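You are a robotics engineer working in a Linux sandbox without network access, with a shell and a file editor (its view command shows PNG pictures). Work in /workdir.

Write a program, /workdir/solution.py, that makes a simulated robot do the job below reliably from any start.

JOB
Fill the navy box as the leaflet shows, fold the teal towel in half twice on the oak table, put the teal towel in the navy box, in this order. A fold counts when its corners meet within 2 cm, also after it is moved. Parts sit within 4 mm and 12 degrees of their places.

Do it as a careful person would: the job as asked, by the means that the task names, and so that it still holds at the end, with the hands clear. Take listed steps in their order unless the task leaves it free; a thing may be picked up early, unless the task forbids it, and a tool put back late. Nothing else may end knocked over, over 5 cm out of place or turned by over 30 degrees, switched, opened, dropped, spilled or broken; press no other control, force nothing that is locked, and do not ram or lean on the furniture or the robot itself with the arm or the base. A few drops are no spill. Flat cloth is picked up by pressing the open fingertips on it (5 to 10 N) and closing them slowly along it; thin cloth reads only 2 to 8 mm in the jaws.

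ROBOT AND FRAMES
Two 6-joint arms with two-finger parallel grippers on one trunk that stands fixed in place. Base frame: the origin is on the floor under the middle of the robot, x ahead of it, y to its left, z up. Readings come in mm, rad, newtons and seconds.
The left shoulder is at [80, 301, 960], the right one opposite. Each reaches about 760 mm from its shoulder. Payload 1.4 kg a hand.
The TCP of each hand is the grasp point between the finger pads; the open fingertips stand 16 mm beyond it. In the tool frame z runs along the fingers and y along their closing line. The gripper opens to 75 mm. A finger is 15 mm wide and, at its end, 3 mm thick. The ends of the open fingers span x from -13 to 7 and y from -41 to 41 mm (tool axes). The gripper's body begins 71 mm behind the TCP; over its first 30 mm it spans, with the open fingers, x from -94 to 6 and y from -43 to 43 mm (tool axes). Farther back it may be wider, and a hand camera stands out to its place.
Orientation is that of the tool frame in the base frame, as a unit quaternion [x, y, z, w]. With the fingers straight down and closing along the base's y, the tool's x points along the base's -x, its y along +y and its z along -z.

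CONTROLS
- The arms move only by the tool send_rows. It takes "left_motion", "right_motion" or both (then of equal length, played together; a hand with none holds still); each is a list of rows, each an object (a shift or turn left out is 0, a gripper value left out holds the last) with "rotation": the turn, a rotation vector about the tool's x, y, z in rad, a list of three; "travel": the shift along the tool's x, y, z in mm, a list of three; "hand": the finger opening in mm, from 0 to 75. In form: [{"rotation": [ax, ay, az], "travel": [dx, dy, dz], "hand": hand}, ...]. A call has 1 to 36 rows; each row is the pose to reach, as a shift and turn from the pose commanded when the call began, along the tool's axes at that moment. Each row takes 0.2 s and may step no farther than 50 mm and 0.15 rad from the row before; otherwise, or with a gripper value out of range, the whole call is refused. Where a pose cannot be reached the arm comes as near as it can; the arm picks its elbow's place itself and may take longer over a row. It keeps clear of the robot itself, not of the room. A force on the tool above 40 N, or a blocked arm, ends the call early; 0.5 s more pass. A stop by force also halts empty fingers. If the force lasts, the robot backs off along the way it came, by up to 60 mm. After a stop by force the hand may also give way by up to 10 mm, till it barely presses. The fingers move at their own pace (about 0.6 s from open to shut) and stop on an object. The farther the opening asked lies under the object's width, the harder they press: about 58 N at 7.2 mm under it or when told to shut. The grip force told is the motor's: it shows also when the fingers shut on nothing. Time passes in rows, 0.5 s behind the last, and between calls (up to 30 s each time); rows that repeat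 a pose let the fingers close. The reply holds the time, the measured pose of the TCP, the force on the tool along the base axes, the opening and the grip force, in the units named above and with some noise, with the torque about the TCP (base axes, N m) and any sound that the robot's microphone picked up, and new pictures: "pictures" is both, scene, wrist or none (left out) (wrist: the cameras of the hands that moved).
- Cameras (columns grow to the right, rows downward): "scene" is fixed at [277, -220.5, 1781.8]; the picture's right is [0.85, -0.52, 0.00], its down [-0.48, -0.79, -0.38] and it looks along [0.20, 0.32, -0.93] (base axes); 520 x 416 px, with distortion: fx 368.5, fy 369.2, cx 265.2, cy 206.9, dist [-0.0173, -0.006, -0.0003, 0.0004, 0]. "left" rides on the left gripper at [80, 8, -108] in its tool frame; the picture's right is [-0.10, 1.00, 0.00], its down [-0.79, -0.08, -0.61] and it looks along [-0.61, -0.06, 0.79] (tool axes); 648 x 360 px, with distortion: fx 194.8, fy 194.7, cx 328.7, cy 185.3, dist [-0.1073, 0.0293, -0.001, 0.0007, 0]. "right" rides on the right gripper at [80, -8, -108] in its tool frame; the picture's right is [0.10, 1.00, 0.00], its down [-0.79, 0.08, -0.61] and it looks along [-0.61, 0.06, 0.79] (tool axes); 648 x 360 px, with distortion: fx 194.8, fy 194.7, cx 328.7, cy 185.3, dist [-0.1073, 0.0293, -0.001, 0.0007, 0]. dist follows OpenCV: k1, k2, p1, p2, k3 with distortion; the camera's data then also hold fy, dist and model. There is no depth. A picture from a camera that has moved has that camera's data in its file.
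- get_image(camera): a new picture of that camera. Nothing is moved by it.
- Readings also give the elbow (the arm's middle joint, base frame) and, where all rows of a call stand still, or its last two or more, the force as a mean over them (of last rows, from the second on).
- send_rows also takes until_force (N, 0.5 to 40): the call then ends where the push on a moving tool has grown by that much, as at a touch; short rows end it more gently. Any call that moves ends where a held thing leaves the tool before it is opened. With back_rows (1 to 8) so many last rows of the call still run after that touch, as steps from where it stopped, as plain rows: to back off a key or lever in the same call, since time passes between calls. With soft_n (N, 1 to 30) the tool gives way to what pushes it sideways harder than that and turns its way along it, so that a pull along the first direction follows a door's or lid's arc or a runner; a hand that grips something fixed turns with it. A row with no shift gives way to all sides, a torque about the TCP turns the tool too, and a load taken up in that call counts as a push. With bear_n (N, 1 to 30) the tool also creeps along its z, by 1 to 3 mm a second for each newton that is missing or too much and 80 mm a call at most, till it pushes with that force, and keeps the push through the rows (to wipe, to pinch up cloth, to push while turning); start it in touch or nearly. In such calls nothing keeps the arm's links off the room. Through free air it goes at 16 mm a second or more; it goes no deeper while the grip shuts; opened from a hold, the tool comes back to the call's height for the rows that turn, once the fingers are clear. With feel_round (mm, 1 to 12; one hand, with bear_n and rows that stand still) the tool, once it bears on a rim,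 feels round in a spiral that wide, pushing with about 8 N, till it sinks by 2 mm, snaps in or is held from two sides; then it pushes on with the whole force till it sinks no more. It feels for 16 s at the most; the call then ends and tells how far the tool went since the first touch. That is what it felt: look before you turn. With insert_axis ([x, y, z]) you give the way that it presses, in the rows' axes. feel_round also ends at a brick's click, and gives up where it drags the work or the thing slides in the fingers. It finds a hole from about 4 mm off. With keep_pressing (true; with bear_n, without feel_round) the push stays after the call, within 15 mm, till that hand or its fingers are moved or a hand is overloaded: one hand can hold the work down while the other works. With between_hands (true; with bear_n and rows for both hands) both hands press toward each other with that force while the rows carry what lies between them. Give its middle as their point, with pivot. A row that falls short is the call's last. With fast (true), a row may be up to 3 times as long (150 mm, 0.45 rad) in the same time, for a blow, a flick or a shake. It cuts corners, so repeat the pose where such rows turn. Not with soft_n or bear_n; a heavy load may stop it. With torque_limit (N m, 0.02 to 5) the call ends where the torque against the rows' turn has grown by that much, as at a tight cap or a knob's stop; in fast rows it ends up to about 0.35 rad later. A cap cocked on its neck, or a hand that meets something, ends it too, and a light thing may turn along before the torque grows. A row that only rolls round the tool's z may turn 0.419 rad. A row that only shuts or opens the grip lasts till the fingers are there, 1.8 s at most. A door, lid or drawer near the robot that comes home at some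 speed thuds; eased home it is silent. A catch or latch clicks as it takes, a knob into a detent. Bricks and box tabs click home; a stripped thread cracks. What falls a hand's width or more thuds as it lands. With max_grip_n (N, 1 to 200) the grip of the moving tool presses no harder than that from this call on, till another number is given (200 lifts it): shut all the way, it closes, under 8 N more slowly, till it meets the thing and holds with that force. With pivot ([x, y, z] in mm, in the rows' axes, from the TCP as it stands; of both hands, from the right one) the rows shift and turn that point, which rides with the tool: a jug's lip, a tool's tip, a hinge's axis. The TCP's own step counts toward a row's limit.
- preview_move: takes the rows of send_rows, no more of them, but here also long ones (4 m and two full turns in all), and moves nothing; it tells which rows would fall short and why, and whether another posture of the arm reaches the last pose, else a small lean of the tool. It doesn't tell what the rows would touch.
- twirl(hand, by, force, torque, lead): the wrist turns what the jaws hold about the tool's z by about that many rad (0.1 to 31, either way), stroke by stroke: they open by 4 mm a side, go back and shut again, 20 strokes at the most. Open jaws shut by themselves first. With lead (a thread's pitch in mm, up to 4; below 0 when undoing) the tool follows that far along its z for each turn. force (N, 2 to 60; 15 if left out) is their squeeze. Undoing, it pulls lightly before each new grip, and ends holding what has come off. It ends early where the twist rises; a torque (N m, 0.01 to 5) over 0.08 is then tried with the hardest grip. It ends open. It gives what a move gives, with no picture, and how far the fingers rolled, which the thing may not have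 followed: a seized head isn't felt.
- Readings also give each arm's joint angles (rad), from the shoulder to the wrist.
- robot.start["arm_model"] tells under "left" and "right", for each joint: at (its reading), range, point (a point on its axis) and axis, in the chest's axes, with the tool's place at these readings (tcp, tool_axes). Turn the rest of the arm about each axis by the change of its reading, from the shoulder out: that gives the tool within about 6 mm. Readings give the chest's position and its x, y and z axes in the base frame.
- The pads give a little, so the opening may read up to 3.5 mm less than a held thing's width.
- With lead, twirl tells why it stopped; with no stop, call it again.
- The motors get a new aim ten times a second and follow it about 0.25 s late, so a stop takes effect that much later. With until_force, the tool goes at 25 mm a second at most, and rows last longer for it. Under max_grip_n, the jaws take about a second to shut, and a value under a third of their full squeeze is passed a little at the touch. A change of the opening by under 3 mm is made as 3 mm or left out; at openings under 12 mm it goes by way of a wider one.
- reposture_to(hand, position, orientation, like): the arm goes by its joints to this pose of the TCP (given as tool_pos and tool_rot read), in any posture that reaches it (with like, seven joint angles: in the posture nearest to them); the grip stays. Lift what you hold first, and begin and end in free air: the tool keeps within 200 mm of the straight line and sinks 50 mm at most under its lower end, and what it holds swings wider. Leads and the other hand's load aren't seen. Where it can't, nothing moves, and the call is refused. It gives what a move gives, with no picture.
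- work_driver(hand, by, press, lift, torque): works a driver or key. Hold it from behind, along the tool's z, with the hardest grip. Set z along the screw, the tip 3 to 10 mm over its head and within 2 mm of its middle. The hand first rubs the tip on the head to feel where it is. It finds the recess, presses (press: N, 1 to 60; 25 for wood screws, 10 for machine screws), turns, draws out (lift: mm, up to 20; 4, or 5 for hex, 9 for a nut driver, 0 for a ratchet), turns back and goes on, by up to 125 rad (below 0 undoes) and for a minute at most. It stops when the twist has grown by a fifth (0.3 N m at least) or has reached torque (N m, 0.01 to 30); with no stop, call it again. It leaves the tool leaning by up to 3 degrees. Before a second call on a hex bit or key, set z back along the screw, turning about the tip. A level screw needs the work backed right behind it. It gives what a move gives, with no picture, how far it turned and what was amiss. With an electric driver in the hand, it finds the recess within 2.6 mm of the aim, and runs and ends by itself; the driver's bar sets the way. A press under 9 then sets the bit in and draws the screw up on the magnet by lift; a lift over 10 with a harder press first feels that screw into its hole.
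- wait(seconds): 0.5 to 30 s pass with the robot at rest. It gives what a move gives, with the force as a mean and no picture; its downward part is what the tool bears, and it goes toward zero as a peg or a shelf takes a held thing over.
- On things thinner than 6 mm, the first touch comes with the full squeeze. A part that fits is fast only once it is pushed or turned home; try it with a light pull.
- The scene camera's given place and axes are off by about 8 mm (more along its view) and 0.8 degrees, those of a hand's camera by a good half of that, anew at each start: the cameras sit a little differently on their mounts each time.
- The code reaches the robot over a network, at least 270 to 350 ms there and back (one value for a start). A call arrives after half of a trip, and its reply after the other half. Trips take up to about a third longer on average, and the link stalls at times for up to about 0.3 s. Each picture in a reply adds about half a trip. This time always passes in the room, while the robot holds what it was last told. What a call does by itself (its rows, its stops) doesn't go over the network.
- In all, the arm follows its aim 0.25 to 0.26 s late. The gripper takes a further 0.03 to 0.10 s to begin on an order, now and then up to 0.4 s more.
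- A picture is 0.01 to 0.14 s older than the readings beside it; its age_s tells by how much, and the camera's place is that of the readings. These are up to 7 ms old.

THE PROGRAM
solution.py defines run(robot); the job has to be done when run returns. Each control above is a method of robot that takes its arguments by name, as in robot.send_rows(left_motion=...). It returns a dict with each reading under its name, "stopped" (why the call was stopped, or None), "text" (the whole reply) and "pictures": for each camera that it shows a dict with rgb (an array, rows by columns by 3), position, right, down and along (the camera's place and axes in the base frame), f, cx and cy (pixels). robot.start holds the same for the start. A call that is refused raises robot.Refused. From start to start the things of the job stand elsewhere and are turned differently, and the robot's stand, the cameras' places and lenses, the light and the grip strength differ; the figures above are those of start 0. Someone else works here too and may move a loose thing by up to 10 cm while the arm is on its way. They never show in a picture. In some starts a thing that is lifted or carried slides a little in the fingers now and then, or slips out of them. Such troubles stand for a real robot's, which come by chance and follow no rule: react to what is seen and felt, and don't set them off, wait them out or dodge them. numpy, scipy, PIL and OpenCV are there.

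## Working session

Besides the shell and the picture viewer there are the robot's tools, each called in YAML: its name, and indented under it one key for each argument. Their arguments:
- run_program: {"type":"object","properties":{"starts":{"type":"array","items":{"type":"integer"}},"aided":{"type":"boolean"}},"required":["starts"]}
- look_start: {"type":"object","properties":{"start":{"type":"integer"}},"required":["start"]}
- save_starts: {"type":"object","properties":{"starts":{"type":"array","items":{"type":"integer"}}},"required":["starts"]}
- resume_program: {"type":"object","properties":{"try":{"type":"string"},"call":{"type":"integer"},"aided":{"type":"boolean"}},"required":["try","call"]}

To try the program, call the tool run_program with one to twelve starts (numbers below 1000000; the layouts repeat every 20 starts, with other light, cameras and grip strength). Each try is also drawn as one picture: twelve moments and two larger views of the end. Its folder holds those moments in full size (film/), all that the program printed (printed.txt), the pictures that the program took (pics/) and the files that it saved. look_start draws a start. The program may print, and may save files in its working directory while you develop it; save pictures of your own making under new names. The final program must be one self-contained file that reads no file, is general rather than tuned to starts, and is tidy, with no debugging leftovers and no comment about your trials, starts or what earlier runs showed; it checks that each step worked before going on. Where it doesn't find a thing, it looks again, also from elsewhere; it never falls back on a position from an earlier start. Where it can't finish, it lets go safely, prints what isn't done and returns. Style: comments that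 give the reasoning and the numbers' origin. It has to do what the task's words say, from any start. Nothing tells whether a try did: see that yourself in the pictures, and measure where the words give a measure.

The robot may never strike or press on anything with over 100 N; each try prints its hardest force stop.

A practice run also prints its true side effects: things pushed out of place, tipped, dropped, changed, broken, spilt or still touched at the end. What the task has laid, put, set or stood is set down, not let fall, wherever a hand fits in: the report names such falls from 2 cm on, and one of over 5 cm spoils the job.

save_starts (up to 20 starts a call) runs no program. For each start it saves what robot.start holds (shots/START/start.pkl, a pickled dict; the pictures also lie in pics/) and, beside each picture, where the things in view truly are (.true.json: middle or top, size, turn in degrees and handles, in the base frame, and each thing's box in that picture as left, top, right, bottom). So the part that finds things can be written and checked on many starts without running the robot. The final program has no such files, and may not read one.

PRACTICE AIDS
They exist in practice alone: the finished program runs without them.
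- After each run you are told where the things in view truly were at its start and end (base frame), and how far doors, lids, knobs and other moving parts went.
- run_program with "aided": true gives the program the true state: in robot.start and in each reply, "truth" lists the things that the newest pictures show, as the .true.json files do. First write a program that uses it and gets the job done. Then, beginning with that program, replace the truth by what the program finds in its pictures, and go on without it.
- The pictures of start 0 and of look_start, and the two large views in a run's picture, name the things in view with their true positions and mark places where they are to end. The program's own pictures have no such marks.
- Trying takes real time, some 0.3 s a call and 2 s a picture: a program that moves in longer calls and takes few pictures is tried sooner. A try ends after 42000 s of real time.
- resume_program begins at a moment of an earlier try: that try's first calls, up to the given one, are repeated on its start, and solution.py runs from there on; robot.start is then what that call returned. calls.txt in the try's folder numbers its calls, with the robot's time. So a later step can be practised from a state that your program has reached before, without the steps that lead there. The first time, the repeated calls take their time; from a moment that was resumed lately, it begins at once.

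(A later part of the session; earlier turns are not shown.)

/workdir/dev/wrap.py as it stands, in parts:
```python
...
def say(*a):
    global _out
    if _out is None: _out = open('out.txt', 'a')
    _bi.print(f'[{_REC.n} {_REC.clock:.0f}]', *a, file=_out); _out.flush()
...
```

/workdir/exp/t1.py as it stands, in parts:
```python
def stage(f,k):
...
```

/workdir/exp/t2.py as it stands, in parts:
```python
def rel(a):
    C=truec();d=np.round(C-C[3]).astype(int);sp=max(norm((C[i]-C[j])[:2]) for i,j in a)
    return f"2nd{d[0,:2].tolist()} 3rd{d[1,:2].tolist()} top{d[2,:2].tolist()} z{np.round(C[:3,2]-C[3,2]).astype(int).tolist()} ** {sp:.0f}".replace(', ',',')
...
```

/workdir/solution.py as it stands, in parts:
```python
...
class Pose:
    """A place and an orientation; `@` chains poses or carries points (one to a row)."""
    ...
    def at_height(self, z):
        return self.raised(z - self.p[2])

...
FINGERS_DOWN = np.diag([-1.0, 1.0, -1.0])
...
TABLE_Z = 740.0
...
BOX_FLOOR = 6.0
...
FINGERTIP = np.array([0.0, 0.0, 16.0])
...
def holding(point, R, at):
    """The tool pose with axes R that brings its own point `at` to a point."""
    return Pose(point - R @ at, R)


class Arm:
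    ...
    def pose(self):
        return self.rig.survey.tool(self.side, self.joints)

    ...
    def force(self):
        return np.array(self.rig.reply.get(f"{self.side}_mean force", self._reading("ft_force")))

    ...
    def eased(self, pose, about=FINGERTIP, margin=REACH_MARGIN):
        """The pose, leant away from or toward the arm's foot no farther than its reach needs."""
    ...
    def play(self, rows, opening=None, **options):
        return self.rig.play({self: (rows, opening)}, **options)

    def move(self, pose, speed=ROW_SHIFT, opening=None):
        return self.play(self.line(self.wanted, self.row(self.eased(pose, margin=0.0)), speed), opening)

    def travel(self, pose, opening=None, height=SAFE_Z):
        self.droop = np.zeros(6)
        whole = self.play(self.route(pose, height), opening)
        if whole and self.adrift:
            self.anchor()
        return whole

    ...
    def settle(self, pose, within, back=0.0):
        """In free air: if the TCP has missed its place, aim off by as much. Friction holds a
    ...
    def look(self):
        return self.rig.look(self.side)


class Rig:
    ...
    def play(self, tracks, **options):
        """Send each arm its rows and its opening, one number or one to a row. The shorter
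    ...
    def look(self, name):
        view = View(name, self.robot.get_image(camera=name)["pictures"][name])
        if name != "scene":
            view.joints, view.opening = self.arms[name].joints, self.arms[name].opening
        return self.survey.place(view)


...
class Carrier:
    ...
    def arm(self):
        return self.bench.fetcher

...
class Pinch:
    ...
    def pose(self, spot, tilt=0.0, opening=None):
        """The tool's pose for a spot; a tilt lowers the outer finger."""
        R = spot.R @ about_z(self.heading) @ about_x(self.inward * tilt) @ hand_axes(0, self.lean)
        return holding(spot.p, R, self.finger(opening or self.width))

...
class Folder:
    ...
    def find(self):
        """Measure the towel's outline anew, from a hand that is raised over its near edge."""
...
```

View /workdir/view/a.png

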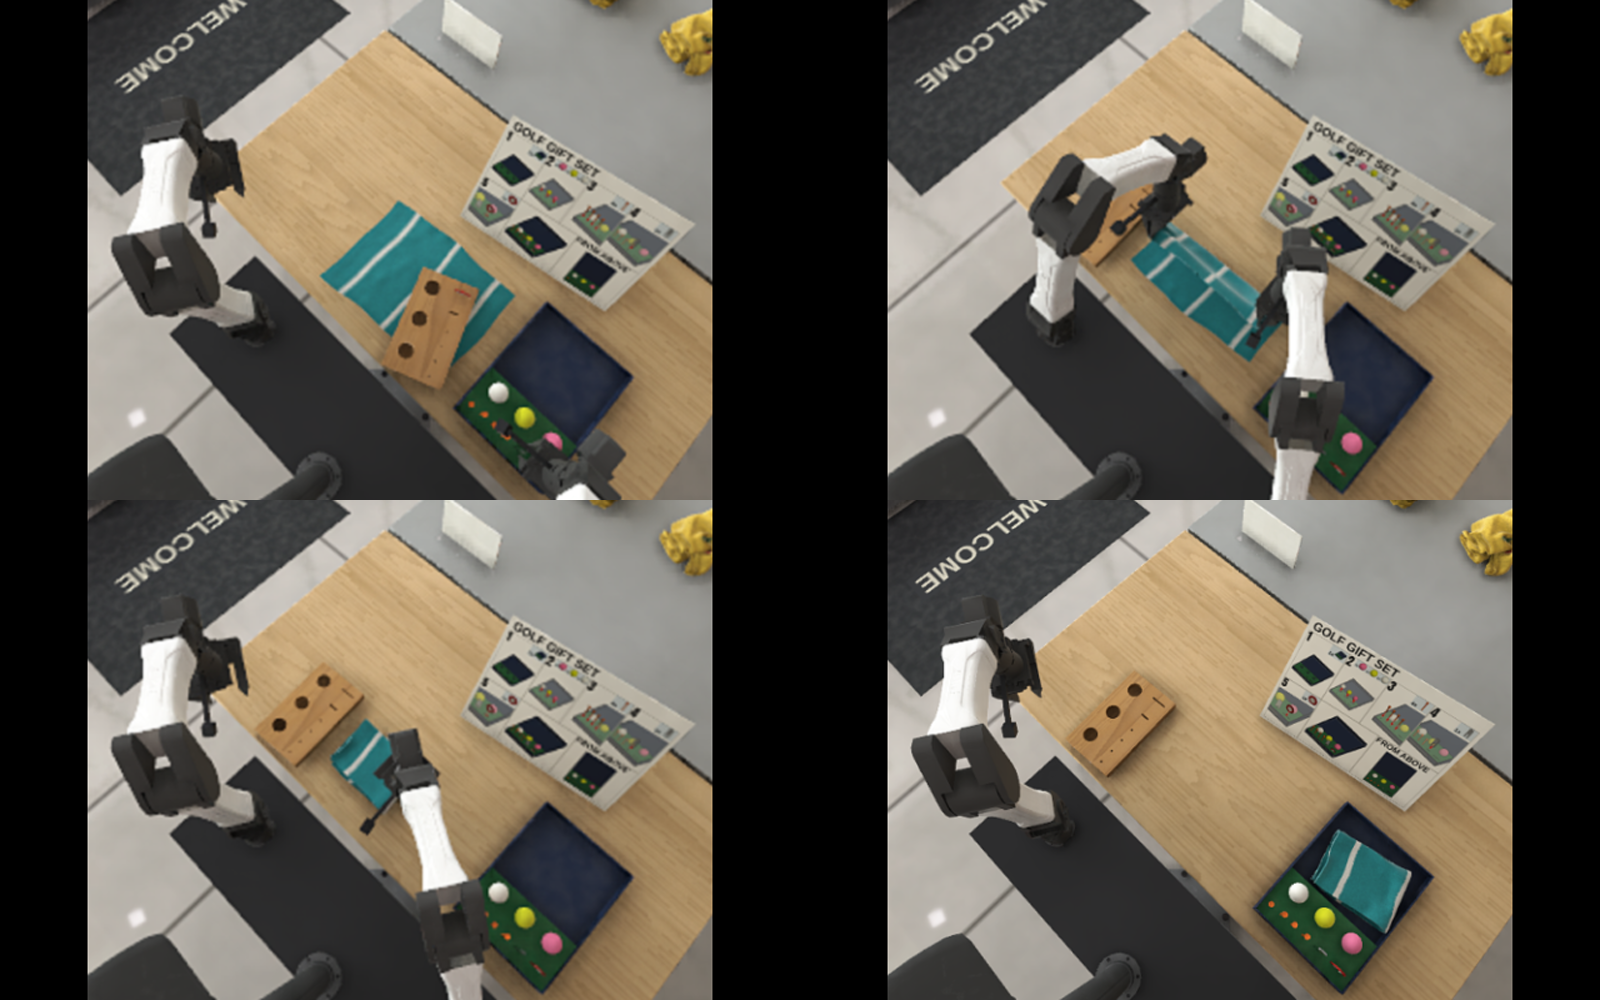

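```bash
cd /workdir && cat dev/build.py dev/b.sh dev/t.sh; ls exp dev; tail -32 runs/099_start358/calls.txt | head -20; grep -n "LAYER\b" src/25_things.py
```

```text
"""python3 dev/build.py [final | exp files...]"""
import glob,sys
s=''.join(open(f).read() for f in sorted(glob.glob('/workdir/src/*.py')))
if sys.argv[1:]!=['final']:
    for f in sys.argv[1:]: s+='\n\n'+open(f).read()
    s+=open('/workdir/dev/wrap.py').read()
compile(s,'solution.py','exec')
open('/workdir/solution.py','w').write(s);print(len(s.split('\n')),'lines')
cd /workdir && python3 dev/build.py exp/t0.py exp/t2.py exp/trace.py exp/full.py $@
cd /workdir && python3 dev/build.py exp/t0.py exp/t2.py exp/t1.py exp/p.py
dev:
b.sh
base0.py
bedlean.py
bend.py
bend2.py
bend3.py
blkposes.pkl
build.py
calls.py
cam0.py
col.py
drag.py
ed.py
fit0.py
fit1.py
fit2.py
flip.py
flip2.py
fr.py
g.sh
held.py
ideal.py
kin0.py
lag.py
land.py
leaf.py
lib.py
mid.py
mid2.py
mid3.py
mont.py
mp.py
o.sh
pics.py
pinch2.py
pool.py
rep.py
show.py
stack.py
stiff.py
summ.py
t.sh
t318.py
t_ball.py
t_dry.py
t_find.py
t_plan.py
t_survey.py
t_towel.py
tips0.py
tips1.py
tops.py
tv.sh
tw.sh
two.py
wrap.py
x.py

exp:
common.py
deep.py
e1.py
e10.py
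e11.py
e2.py
e3.py
e4.py
e5.py
e6.py
e7.py
e8.py
e9.py
filmclose.py
full.py
p.py
probe.py
r.py
t0.py
t1.py
t2.py
trace.py
x.py
342 681.1 s get_image
343 688.7 s send_rows
344 689.0 s get_image
345 695.6 s send_rows
346 697.4 s send_rows
347 699.7 s send_rows
348 702.2 s send_rows
349 702.6 s get_image
350 705.7 s send_rows
351 709.3 s send_rows
352 709.7 s get_image
353 711.4 s send_rows
354 713.5 s send_rows
355 715.1 s send_rows
356 716.8 s send_rows
357 718.3 s send_rows
358 718.7 s get_image
359 720.0 s send_rows
360 720.4 s get_image
361 722.1 s send_rows
12:LAYER = 6.0  # the towel's thickness
```

```bash
cd /workdir && for f in exp/t0.py exp/t2.py exp/t1.py exp/p.py dev/wrap.py dev/tv.sh; do echo "#### $f"; cat $f; done
```

```text
#### exp/t0.py
def truec():
    t=_REC.truth.get('teal towel');return None if not t else np.array(t[0]['own_corners'])+OFF
def tc(frame=None):
    C=truec()
    if C is None: return ''
    if frame is not None: C=Pose(frame.p*[1,1,0]+[0,0,740],frame.R).inv()@C
    return str(np.round(C).astype(int).tolist()).replace(' ','')+f" top{_REC.truth['teal towel'][0]['top_z']-740:.0f}"
OFF=np.zeros(3)
def setoff(bench):
    """truth -> survey frame, from box and block"""
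    global OFF
    OFF=np.mean([bench.marks[k].pose.p-_REC.truth[n][0]['centre'] for k,n in(('box','navy box'),('block','wooden stock block')) if n in _REC.truth],0)*[1,1,0];bench.OFF=OFF
def resume(path,robot):
    global OFF
    s=restore('/workdir/runs/'+path+'.pkl');f=s[0] if isinstance(s,tuple) else s;b=getattr(f,'bench',f);b.rig.robot=robot;OFF=getattr(b,'OFF',OFF)
    return s
Arm.push=0.0
#### exp/t2.py
def rel(a):
    C=truec();d=np.round(C-C[3]).astype(int);sp=max(norm((C[i]-C[j])[:2]) for i,j in a)
    return f"2nd{d[0,:2].tolist()} 3rd{d[1,:2].tolist()} top{d[2,:2].tolist()} z{np.round(C[:3,2]-C[3,2]).astype(int).tolist()} ** {sp:.0f}".replace(', ',',')
F1=[(0,3),(1,2)];F2=list(itertools.combinations(range(4),2))
_take=Pinch.take
def take(self,corner):
    C=truec();e=np.zeros(3) if C is None else min(C-corner.p,key=lambda v:norm(v[:2]))
    try: _take(self,corner)
    finally: say(' take',self.arm.side[0],self.layers,'inset',self.inset[:2].round(),'tip',(corner.inv()@self.tip)[:2].round(),'op',self.arm.opening,'F',self.arm.force[2].round(),f'{self.lean:.2f}/{self.heading}')
Pinch.take=take
_foot=Folder.foot
def foot(self,guess,reach):
    r=_foot(self,guess,reach);C=truec();fr=r or guess
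    say(' foot',None if r is None else (r.p-guess.p)[:2].round(),'' if C is None else np.round(fr.inv()@C[[3,2]])[:,:2].tolist());return r
Folder.foot=foot
#### exp/t1.py
def stage(f,k):
    try: (f.first_fold,f.second_fold,f.lay_in_box)[k]()
    except Lost: say('LOST');f.put_down();f.find();raise
    f.find();C=truec()
    ex=''
    if k==0:
        d=np.round(C[0]-C[3]),np.round(C[1]-C[2]);ex=f'L{d[0][:2]} R{d[1][:2]} gap{(f.bench.box.inv()@C[1:3])[:,1].min()-125:.0f}'
    else: ex=rel(F2)
    if k==2: ex+=f' bay{(f.bench.box.inv()@f.frame.p-BAY_MIDDLE)[:2].round()}'
    say('STAGE',k,f.size.round(),ex);checkpoint(f'f{k+1}',f)
def run(robot):
    bench=Bench(robot);bench.look_round();setoff(bench);Carrier(bench).put_aside(Folder(bench).bed());checkpoint('look',bench)
    f=Folder(bench);f.find();say('open',f.size.round())
    body(f)
#### exp/p.py
_tk=Pinch.take
TRIES=[]
def tk(self,corner):
    _tk(self,corner)
    if self.layers==2:
        TRIES.append(self.arm.opening)
        if len(TRIES)<3 or len(TRIES)<6 and self.arm.opening<6.4: raise Lost
Pinch.take=tk
def body(f):
    stage(f,0)
    for _ in range(7):
        try: stage(f,1);break
        except Lost:
            C=truec();say('NOTE',str(np.round(C[1]-C[2]).astype(int).tolist()).replace(' ',''),f'{norm(C[2]-C[3]):.0f}')
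    stage(f,2)
#### dev/wrap.py


# ================================================================ DEV WRAPPER (not in the final program)
import pickle as _pickle, sys as _sys, types as _types, traceback as _tb, os as _os, time as _time, builtins as _bi, io as _io
np.set_printoptions(precision=2, suppress=True, linewidth=200)
_out = None
def say(*a):
    global _out
    if _out is None: _out = open('out.txt', 'a')
    _bi.print(f'[{_REC.n} {_REC.clock:.0f}]', *a, file=_out); _out.flush()
class _P(_pickle.Pickler):
    def persistent_id(self, o):
        if isinstance(o, Rec): return 'robot'
        if isinstance(o, np.ndarray) and o.dtype == np.float32 and o.size > 500000: return 'none'
        if isinstance(o, (type, _types.FunctionType)) and globals().get(getattr(o, '__name__', '')) is o and getattr(o, '__module__', None) == __name__: return 'g:' + o.__name__
class _U(_pickle.Unpickler):
    def persistent_load(self, k): return _REC if k == 'robot' else None if k == 'none' else globals()[k[2:]]
def checkpoint(tag, state):
    _P(open(f'ck_{tag}.pkl', 'wb')).dump((_REC.n, state)); say('checkpoint', tag)
def restore(path):
    n, state = _U(open(path, 'rb')).load(); _REC.n = n
    return state
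class Rec:
    def __init__(s, robot):
        s.r = robot; s.n = 0; s.start = robot.start; s.Refused = robot.Refused; s.clock = 0; s.truth = {}
        s.f = open('log.pkl', 'wb'); s.note('start', {}, robot.start)
    def note(s, name, kw, r):
        s.clock = r.get('clock', s.clock)
        if r.get('pictures'):
            seen = {}
            for t in r.get('truth', []) or []:
                if 'top' in t: continue
                seen.setdefault(t['name'], []).append(t)
            s.truth.update(seen); s.seen = seen
        q = dict(r); q['pictures'] = {k: {**v, 'rgb': cv2.imencode('.png', v['rgb'])[1]} for k, v in (r.get('pictures') or {}).items()}
        _pickle.dump((s.n, name, kw, q), s.f); s.f.flush()
    def __getattr__(s, name):
        f = getattr(s.r, name)
        def g(**kw):
            r = f(**kw)
            if name != 'preview_move' or True: s.n += 1
            s.note(name, kw, r)
            if name == 'send_rows' and (r['stopped'] or 'out of reach' in r['text']):
                say('  !', r['stopped'], [l for l in r['text'].split('\n') if 'out of reach' in l])
            return r
        return g
_real_run = run
def run(robot):
    global _REC
    _REC = Rec(robot); t0 = _time.time()
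    try: _real_run(_REC)
    except Exception: say(_tb.format_exc()); _bi.print(_tb.format_exc()[-400:])
    say('real', round(_time.time() - t0))
#### dev/tv.sh
sh /workdir/dev/tw.sh $1 | sed 's/! stopped in row \([0-9]*\) (\(.\)[a-z]* hand): the held[^|]*/slip\2\1/g;s/|[0-9]* /|/g;s/^[0-9]* //;s/ gap[0-9]*//;s/\/0.0|/|/g;s/ z\[[^]]*\]//g;s/\[1[0-9][0-9],[0-9][0-9][0-9]\] //g;s/_start/_/;s/ F [0-9.-]*//g;s/ tip / /g;s/2nd//g;s/ 3rd//g;s/ top//g;s/ bay[^|]*//' | paste - -
```

```bash
cd /workdir && cat src/00_head.py src/40_rig.py
```

```text
"""Fill the golf gift box as its leaflet shows, fold the towel twice and lay it in the box.

Lengths are in mm and angles in rad, in the robot's base frame.
"""
import itertools
import math
import re
from functools import partial

import cv2
import numpy as np
from scipy import ndimage
from scipy.optimize import least_squares
from scipy.spatial.transform import Rotation


# ---------------------------------------------------------------- moving the arms

ROW_SHIFT = 38.0  # mm and
ROW_TURN = 0.12   # rad to a row, which leaves room for the lead under the limits of 50 and 0.15
MAX_ROWS = 36
WIDE_OPEN = 75.0
# Dry friction leaves a moving joint about this far behind its aim.
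JOINT_LAG = np.array([0.0025, 0.0065, 0.006, 0.0035, 0.002, 0.002])
JOINT_STIFFNESS = np.array([80e3, 80e3, 80e3, 10e3, 10e3, 10e3])  # N mm for each rad off its aim
SAFE_Z = TABLE_Z + 120  # the TCP's height at which the fingers clear the tees by 2 cm
REACH_MARGIN = 0.06     # rad to spare in every joint


class Trouble(Exception):
    """A step that could not be done; the text says which."""


def paced(path, speed):
    """Poses, a row apart, along path(share). The pace builds up and dies down over two rows,
    as the soft joints would swing after a sudden start."""
    shares = np.linspace(0, 1, 41)
    poses = [path(share) for share in shares]
    steps = np.array([a.twist_to(b) for a, b in zip(poses, poses[1:])])
    cost = np.r_[0, np.cumsum(np.maximum(np.linalg.norm(steps[:, :3], axis=1) / ROW_TURN,
                                         np.linalg.norm(steps[:, 3:], axis=1) / speed) + 1e-9)]
    pace = np.ones(math.ceil(cost[-1]) + (cost[-1] > 1))
    if len(pace) > 2:
        pace[[0, -1]] = 0.5
    return [path(share) for share in np.interp(np.cumsum(pace) / pace.sum() * cost[-1], cost, shares)]


def holding(point, R, at):
    """The tool pose with axes R that brings its own point `at` to a point."""
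    return Pose(point - R @ at, R)


class Arm:
    """One arm. Its methods take true poses; a row is what the joints should then read."""

    def __init__(self, rig, side):
        self.rig, self.side = rig, side
        self.halted()
        self.adrift = False
        self.barred = []  # joint angles that the robot would not go to, for its own body

    def halted(self):
        """A stop has set the aim to about where the arm is."""
        self.aim = forward(self.side, self.joints)[0]
        self.wanted, self.lead = self.joints, np.zeros(6)
        self.droop = np.zeros(6)  # the twist by which the aim must lie off to bear a load
        self.push = 0.0           # N that the fingertips are to press down with
        self.adrift = True

    def _reading(self, name):
        return self.rig.reply[f"{self.side}_{name}"]

    @property
    def joints(self):
        return joints_of(self.side, self._reading("joint angles"))

    @property
    def pose(self):
        return self.rig.survey.tool(self.side, self.joints)

    @property
    def opening(self):
        return float(self._reading("gripper_width"))

    @property
    def force(self):
        return np.array(self.rig.reply.get(f"{self.side}_mean force", self._reading("ft_force")))

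    def bearing(self, point):
        x, y, _ = point - SHOULDER[self.side]
        return math.atan2(y, x)

    def slack(self, pose):
        q = self.rig.survey.joints_for(self.side, pose)
        return min(joint_slack(q), stand_gap(self.side, q) / 100, *(norm(q - bar) - 0.15 for bar in self.barred))

    def eased(self, pose, about=FINGERTIP, margin=REACH_MARGIN):
        """The pose, leant away from or toward the arm's foot no farther than its reach needs."""
        point = pose @ about
        axis = unit(np.cross(point - SHOULDER[self.side], UP))
        tried = []
        for angle in sorted(np.arange(-30, 65) * 0.02, key=abs):
            leant = holding(point, turn(axis * angle) @ pose.R, about)
            tried.append((self.slack(leant), leant))
            if tried[-1][0] >= margin:
                break
        return max(tried, key=lambda option: option[0])[1]

    def row(self, pose):
        q = self.rig.survey.joints_for(self.side, pose)
        if joint_slack(q) < -0.02:
            raise Trouble(f"the {self.side} arm cannot reach {np.round(pose.p)}")
        return q

    def line(self, q0, q1, speed=ROW_SHIFT):
        """Rows along a straight line."""
        start, end = forward(self.side, q0)[0], forward(self.side, q1)[0]
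        rows = [inverse(self.side, pose) for pose in paced(lambda share: start.blend(end, share), speed)]
        return rows if min(map(joint_slack, rows)) > -0.022 else self.swing(q0, q1, speed)

    def swing(self, q0, q1, speed=ROW_SHIFT):
        """Rows round the arm's foot: bearing, distance, height and the wrist's joints change
        evenly. Unlike a straight line, this stays within reach and within the joints' ranges."""
        side = self.side
        p0, p1 = ((forward(side, q)[0].p - SHOULDER[side]) @ about_z(q[0]) for q in (q0, q1))

        def path(share):
            q = q0 + (q1 - q0) * share
            by_joints = forward(side, q)[0]
            even = Pose(SHOULDER[side] + about_z(q[0]) @ (p0 + (p1 - p0) * share), by_joints.R)
            return by_joints.blend(even, np.clip(joint_slack(inverse(side, even)) / 0.04 + 0.5, 0, 1))

        return [inverse(side, pose) for pose in paced(path, speed)]

    def route(self, pose, height=SAFE_Z):
        """Rows up to a height, round to above a pose and down to it."""
        now = self.rig.survey.tool(self.side, self.wanted)
        rows = [self.wanted]
        if now.p[2] < height - 5:
            rows += self.line(rows[-1], self.row(self.eased(now.at_height(height))))
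        if pose.p[2] < height - 5:
            rows += self.swing(rows[-1], self.row(self.eased(pose.at_height(height))))
            return rows[1:] + self.line(rows[-1], self.row(pose), 25)
        return rows[1:] + self.swing(rows[-1], self.row(pose))

    def aim_for(self, q):
        """The pose to ask for: each joint is led by its lag, the way it is going, and by as
        much as it yields under the push. Merely aiming lower would make the soft wrist skid."""
        self.lead = np.clip(self.lead + (q - self.wanted) * 10, -JOINT_LAG, JOINT_LAG)
        self.wanted = q
        tool, points, axes = forward(self.side, q)
        levers = np.cross(axes, tool @ FINGERTIP - points)[:, 2]
        return forward(self.side, q + self.lead - self.push * levers / JOINT_STIFFNESS)[0].nudged(self.droop)

    def play(self, rows, opening=None, **options):
        return self.rig.play({self: (rows, opening)}, **options)

    def move(self, pose, speed=ROW_SHIFT, opening=None):
        return self.play(self.line(self.wanted, self.row(self.eased(pose, margin=0.0)), speed), opening)

    def travel(self, pose, opening=None, height=SAFE_Z):
        self.droop = np.zeros(6)
        whole = self.play(self.route(pose, height), opening)
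        if whole and self.adrift:
            self.anchor()
        return whole

    def grip(self, opening, **options):
        """Work the fingers. The lead is taken back, or the joints would creep on toward it."""
        self.lead = np.zeros(6)
        return self.play([self.wanted], opening, **options)

    def anchor(self):
        """Rows count from the last aim, which a stop leaves unknown by some millimetres.
        A move by the joints to where the arm already is sets it anew."""
        q = self.joints
        aim = forward(self.side, q)[0]
        try:
            self.rig.reply = self.rig.robot.reposture_to(
                hand=self.side, position=aim.p.tolist(), like=list(self._reading("joint angles")),
                orientation=Rotation.from_matrix(aim.R).as_quat().tolist())
        except self.rig.robot.Refused:
            return
        self.aim, self.wanted, self.lead, self.adrift = aim, q, np.zeros(6), False

    def settle(self, pose, within, back=0.0):
        """In free air: if the TCP has missed its place, aim off by as much. Friction holds a
        joint that is to turn back, so for fine work the hand comes down again from `back`."""
        miss = self.pose.twist_to(pose)
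        if norm(miss[3:]) > within:
            self.droop = self.droop + miss
            high, low = self.row(self.eased(pose.raised(back), margin=0.0)), self.wanted
            self.play([high, high] + self.line(high, low, 5))

    def approach(self, pose, speed, within=2.0):
        """Lower the open fingers round a thing. Tells whether they got there freely: closing on
        something that they stand on would wedge them with great force."""
        if not self.move(pose, speed) or self.force[2] > 4 and self.pose.p[2] > pose.p[2] + 3:
            return False
        if norm(self.pose.p - pose.p) < 9:
            self.settle(pose, within, 9)
        return norm(self.pose.p - pose.p) < 4.5

    def set_down(self):
        """Lower what the fingers hold till it touches, let go and rise."""
        if self._reading("finger_force") > 5:
            self.droop = np.zeros(6)
            low = self.row(self.eased(self.pose.at_height(TABLE_Z + 18)))
            self.play(self.line(self.wanted, low, 5), 0, until_force=8)
            self.grip(min(self.opening + 24, WIDE_OPEN))
            self.move(self.pose.raised(60), 15)

    def needs(self, view, seen):
        """A point or pose in a picture just taken, as this arm's readings need it."""
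        return self.pose @ view.tool.inv() @ seen

    def look(self):
        return self.rig.look(self.side)


class Rig:
    """The robot, its last reply and what has been learnt about its errors."""

    def __init__(self, robot):
        self.robot = robot
        self.reply = robot.start
        self.survey = Survey()
        self.left, self.right = Arm(self, "left"), Arm(self, "right")
        self.arms = {"left": self.left, "right": self.right}

    def play(self, tracks, **options):
        """Send each arm its rows and its opening, one number or one to a row. The shorter
        track waits at its end. Tells whether all rows were run."""
        steps, last = [], {arm: arm.aim for arm in tracks}
        for k in range(max(len(rows) for rows, _ in tracks.values())):
            aims = {arm: arm.aim_for(rows[min(k, len(rows) - 1)]) for arm, (rows, _) in tracks.items()}
            twists = [last[arm].twist_to(aims[arm]) for arm in tracks]
            pieces = 1 + int(max(max(norm(t[:3]) / 0.145, norm(t[3:]) / 48) for t in twists))
            steps += [(k, {arm: last[arm].blend(aims[arm], (n + 1) / pieces) for arm in tracks})
                      for n in range(pieces)]
            last = aims
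        for first in range(0, len(steps), MAX_ROWS):
            chunk = steps[first:first + MAX_ROWS]
            motions = {}
            for arm, (_, opening) in tracks.items():
                rows = motions[f"{arm.side}_motion"] = []
                for k, aims in chunk:
                    step = arm.aim.inv() @ aims[arm]
                    rows.append({"rotation": turn_vector(step.R).tolist(), "travel": step.p.tolist()})
                    if opening is not None:
                        rows[-1]["hand"] = float(np.ravel(opening)[min(k, np.size(opening) - 1)])
                arm.aim = chunk[-1][1][arm]
            self.reply = self.robot.send_rows(**motions, **options)
            for arm in tracks:
                if re.search(f"{arm.side} hand out of reach.*robot's body", self.reply["text"]):
                    arm.barred.append(arm.joints)
            if self.reply["stopped"] or "out of reach" in self.reply["text"]:
                # A stop holds both arms where they are, also one that had no rows.
                for arm in self.arms.values() if self.reply["stopped"] else tracks:
                    arm.halted()
                return False
        return True

    def look(self, name):
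        view = View(name, self.robot.get_image(camera=name)["pictures"][name])
        if name != "scene":
            view.joints, view.opening = self.arms[name].joints, self.arms[name].opening
        return self.survey.place(view)
```

```bash
cd /workdir && cat > exp/p.py <<'E'
def pat(f,dx,dy,opening,depth):
    b=f.bench;arm=b.filler
    spot=f.frame@Pose([-f.size[0]/2+dx,f.size[1]/2-dy,0])
    def at(z): return arm.eased(holding(spot.at_height(TABLE_Z+BOX_FLOOR+z).p,spot.R@FINGERS_DOWN,FINGERTIP))
    arm.travel(at(70),opening);arm.settle(at(70),2,9)
    arm.move(at(30),10);arm.move(at(depth),5);arm.play([arm.wanted]*3)
    F=arm.force[2];z=(arm.pose@FINGERTIP)[2]-TABLE_Z-BOX_FLOOR;arm.look()
    arm.move(at(30),5);arm.move(at(80),15);f.find()
    say('PAT',dx,dy,f'F{F:.0f} z{z:.0f}',rel(F2))
def body(f):
    for k in range(3):
        for _ in range(3):
            try: stage(f,k);break
            except Lost: pass
    pat(f,22,38,30,8)
    pat(f,45,30,20,4)
E
sh dev/t.sh
```

```text
2572 lines
```

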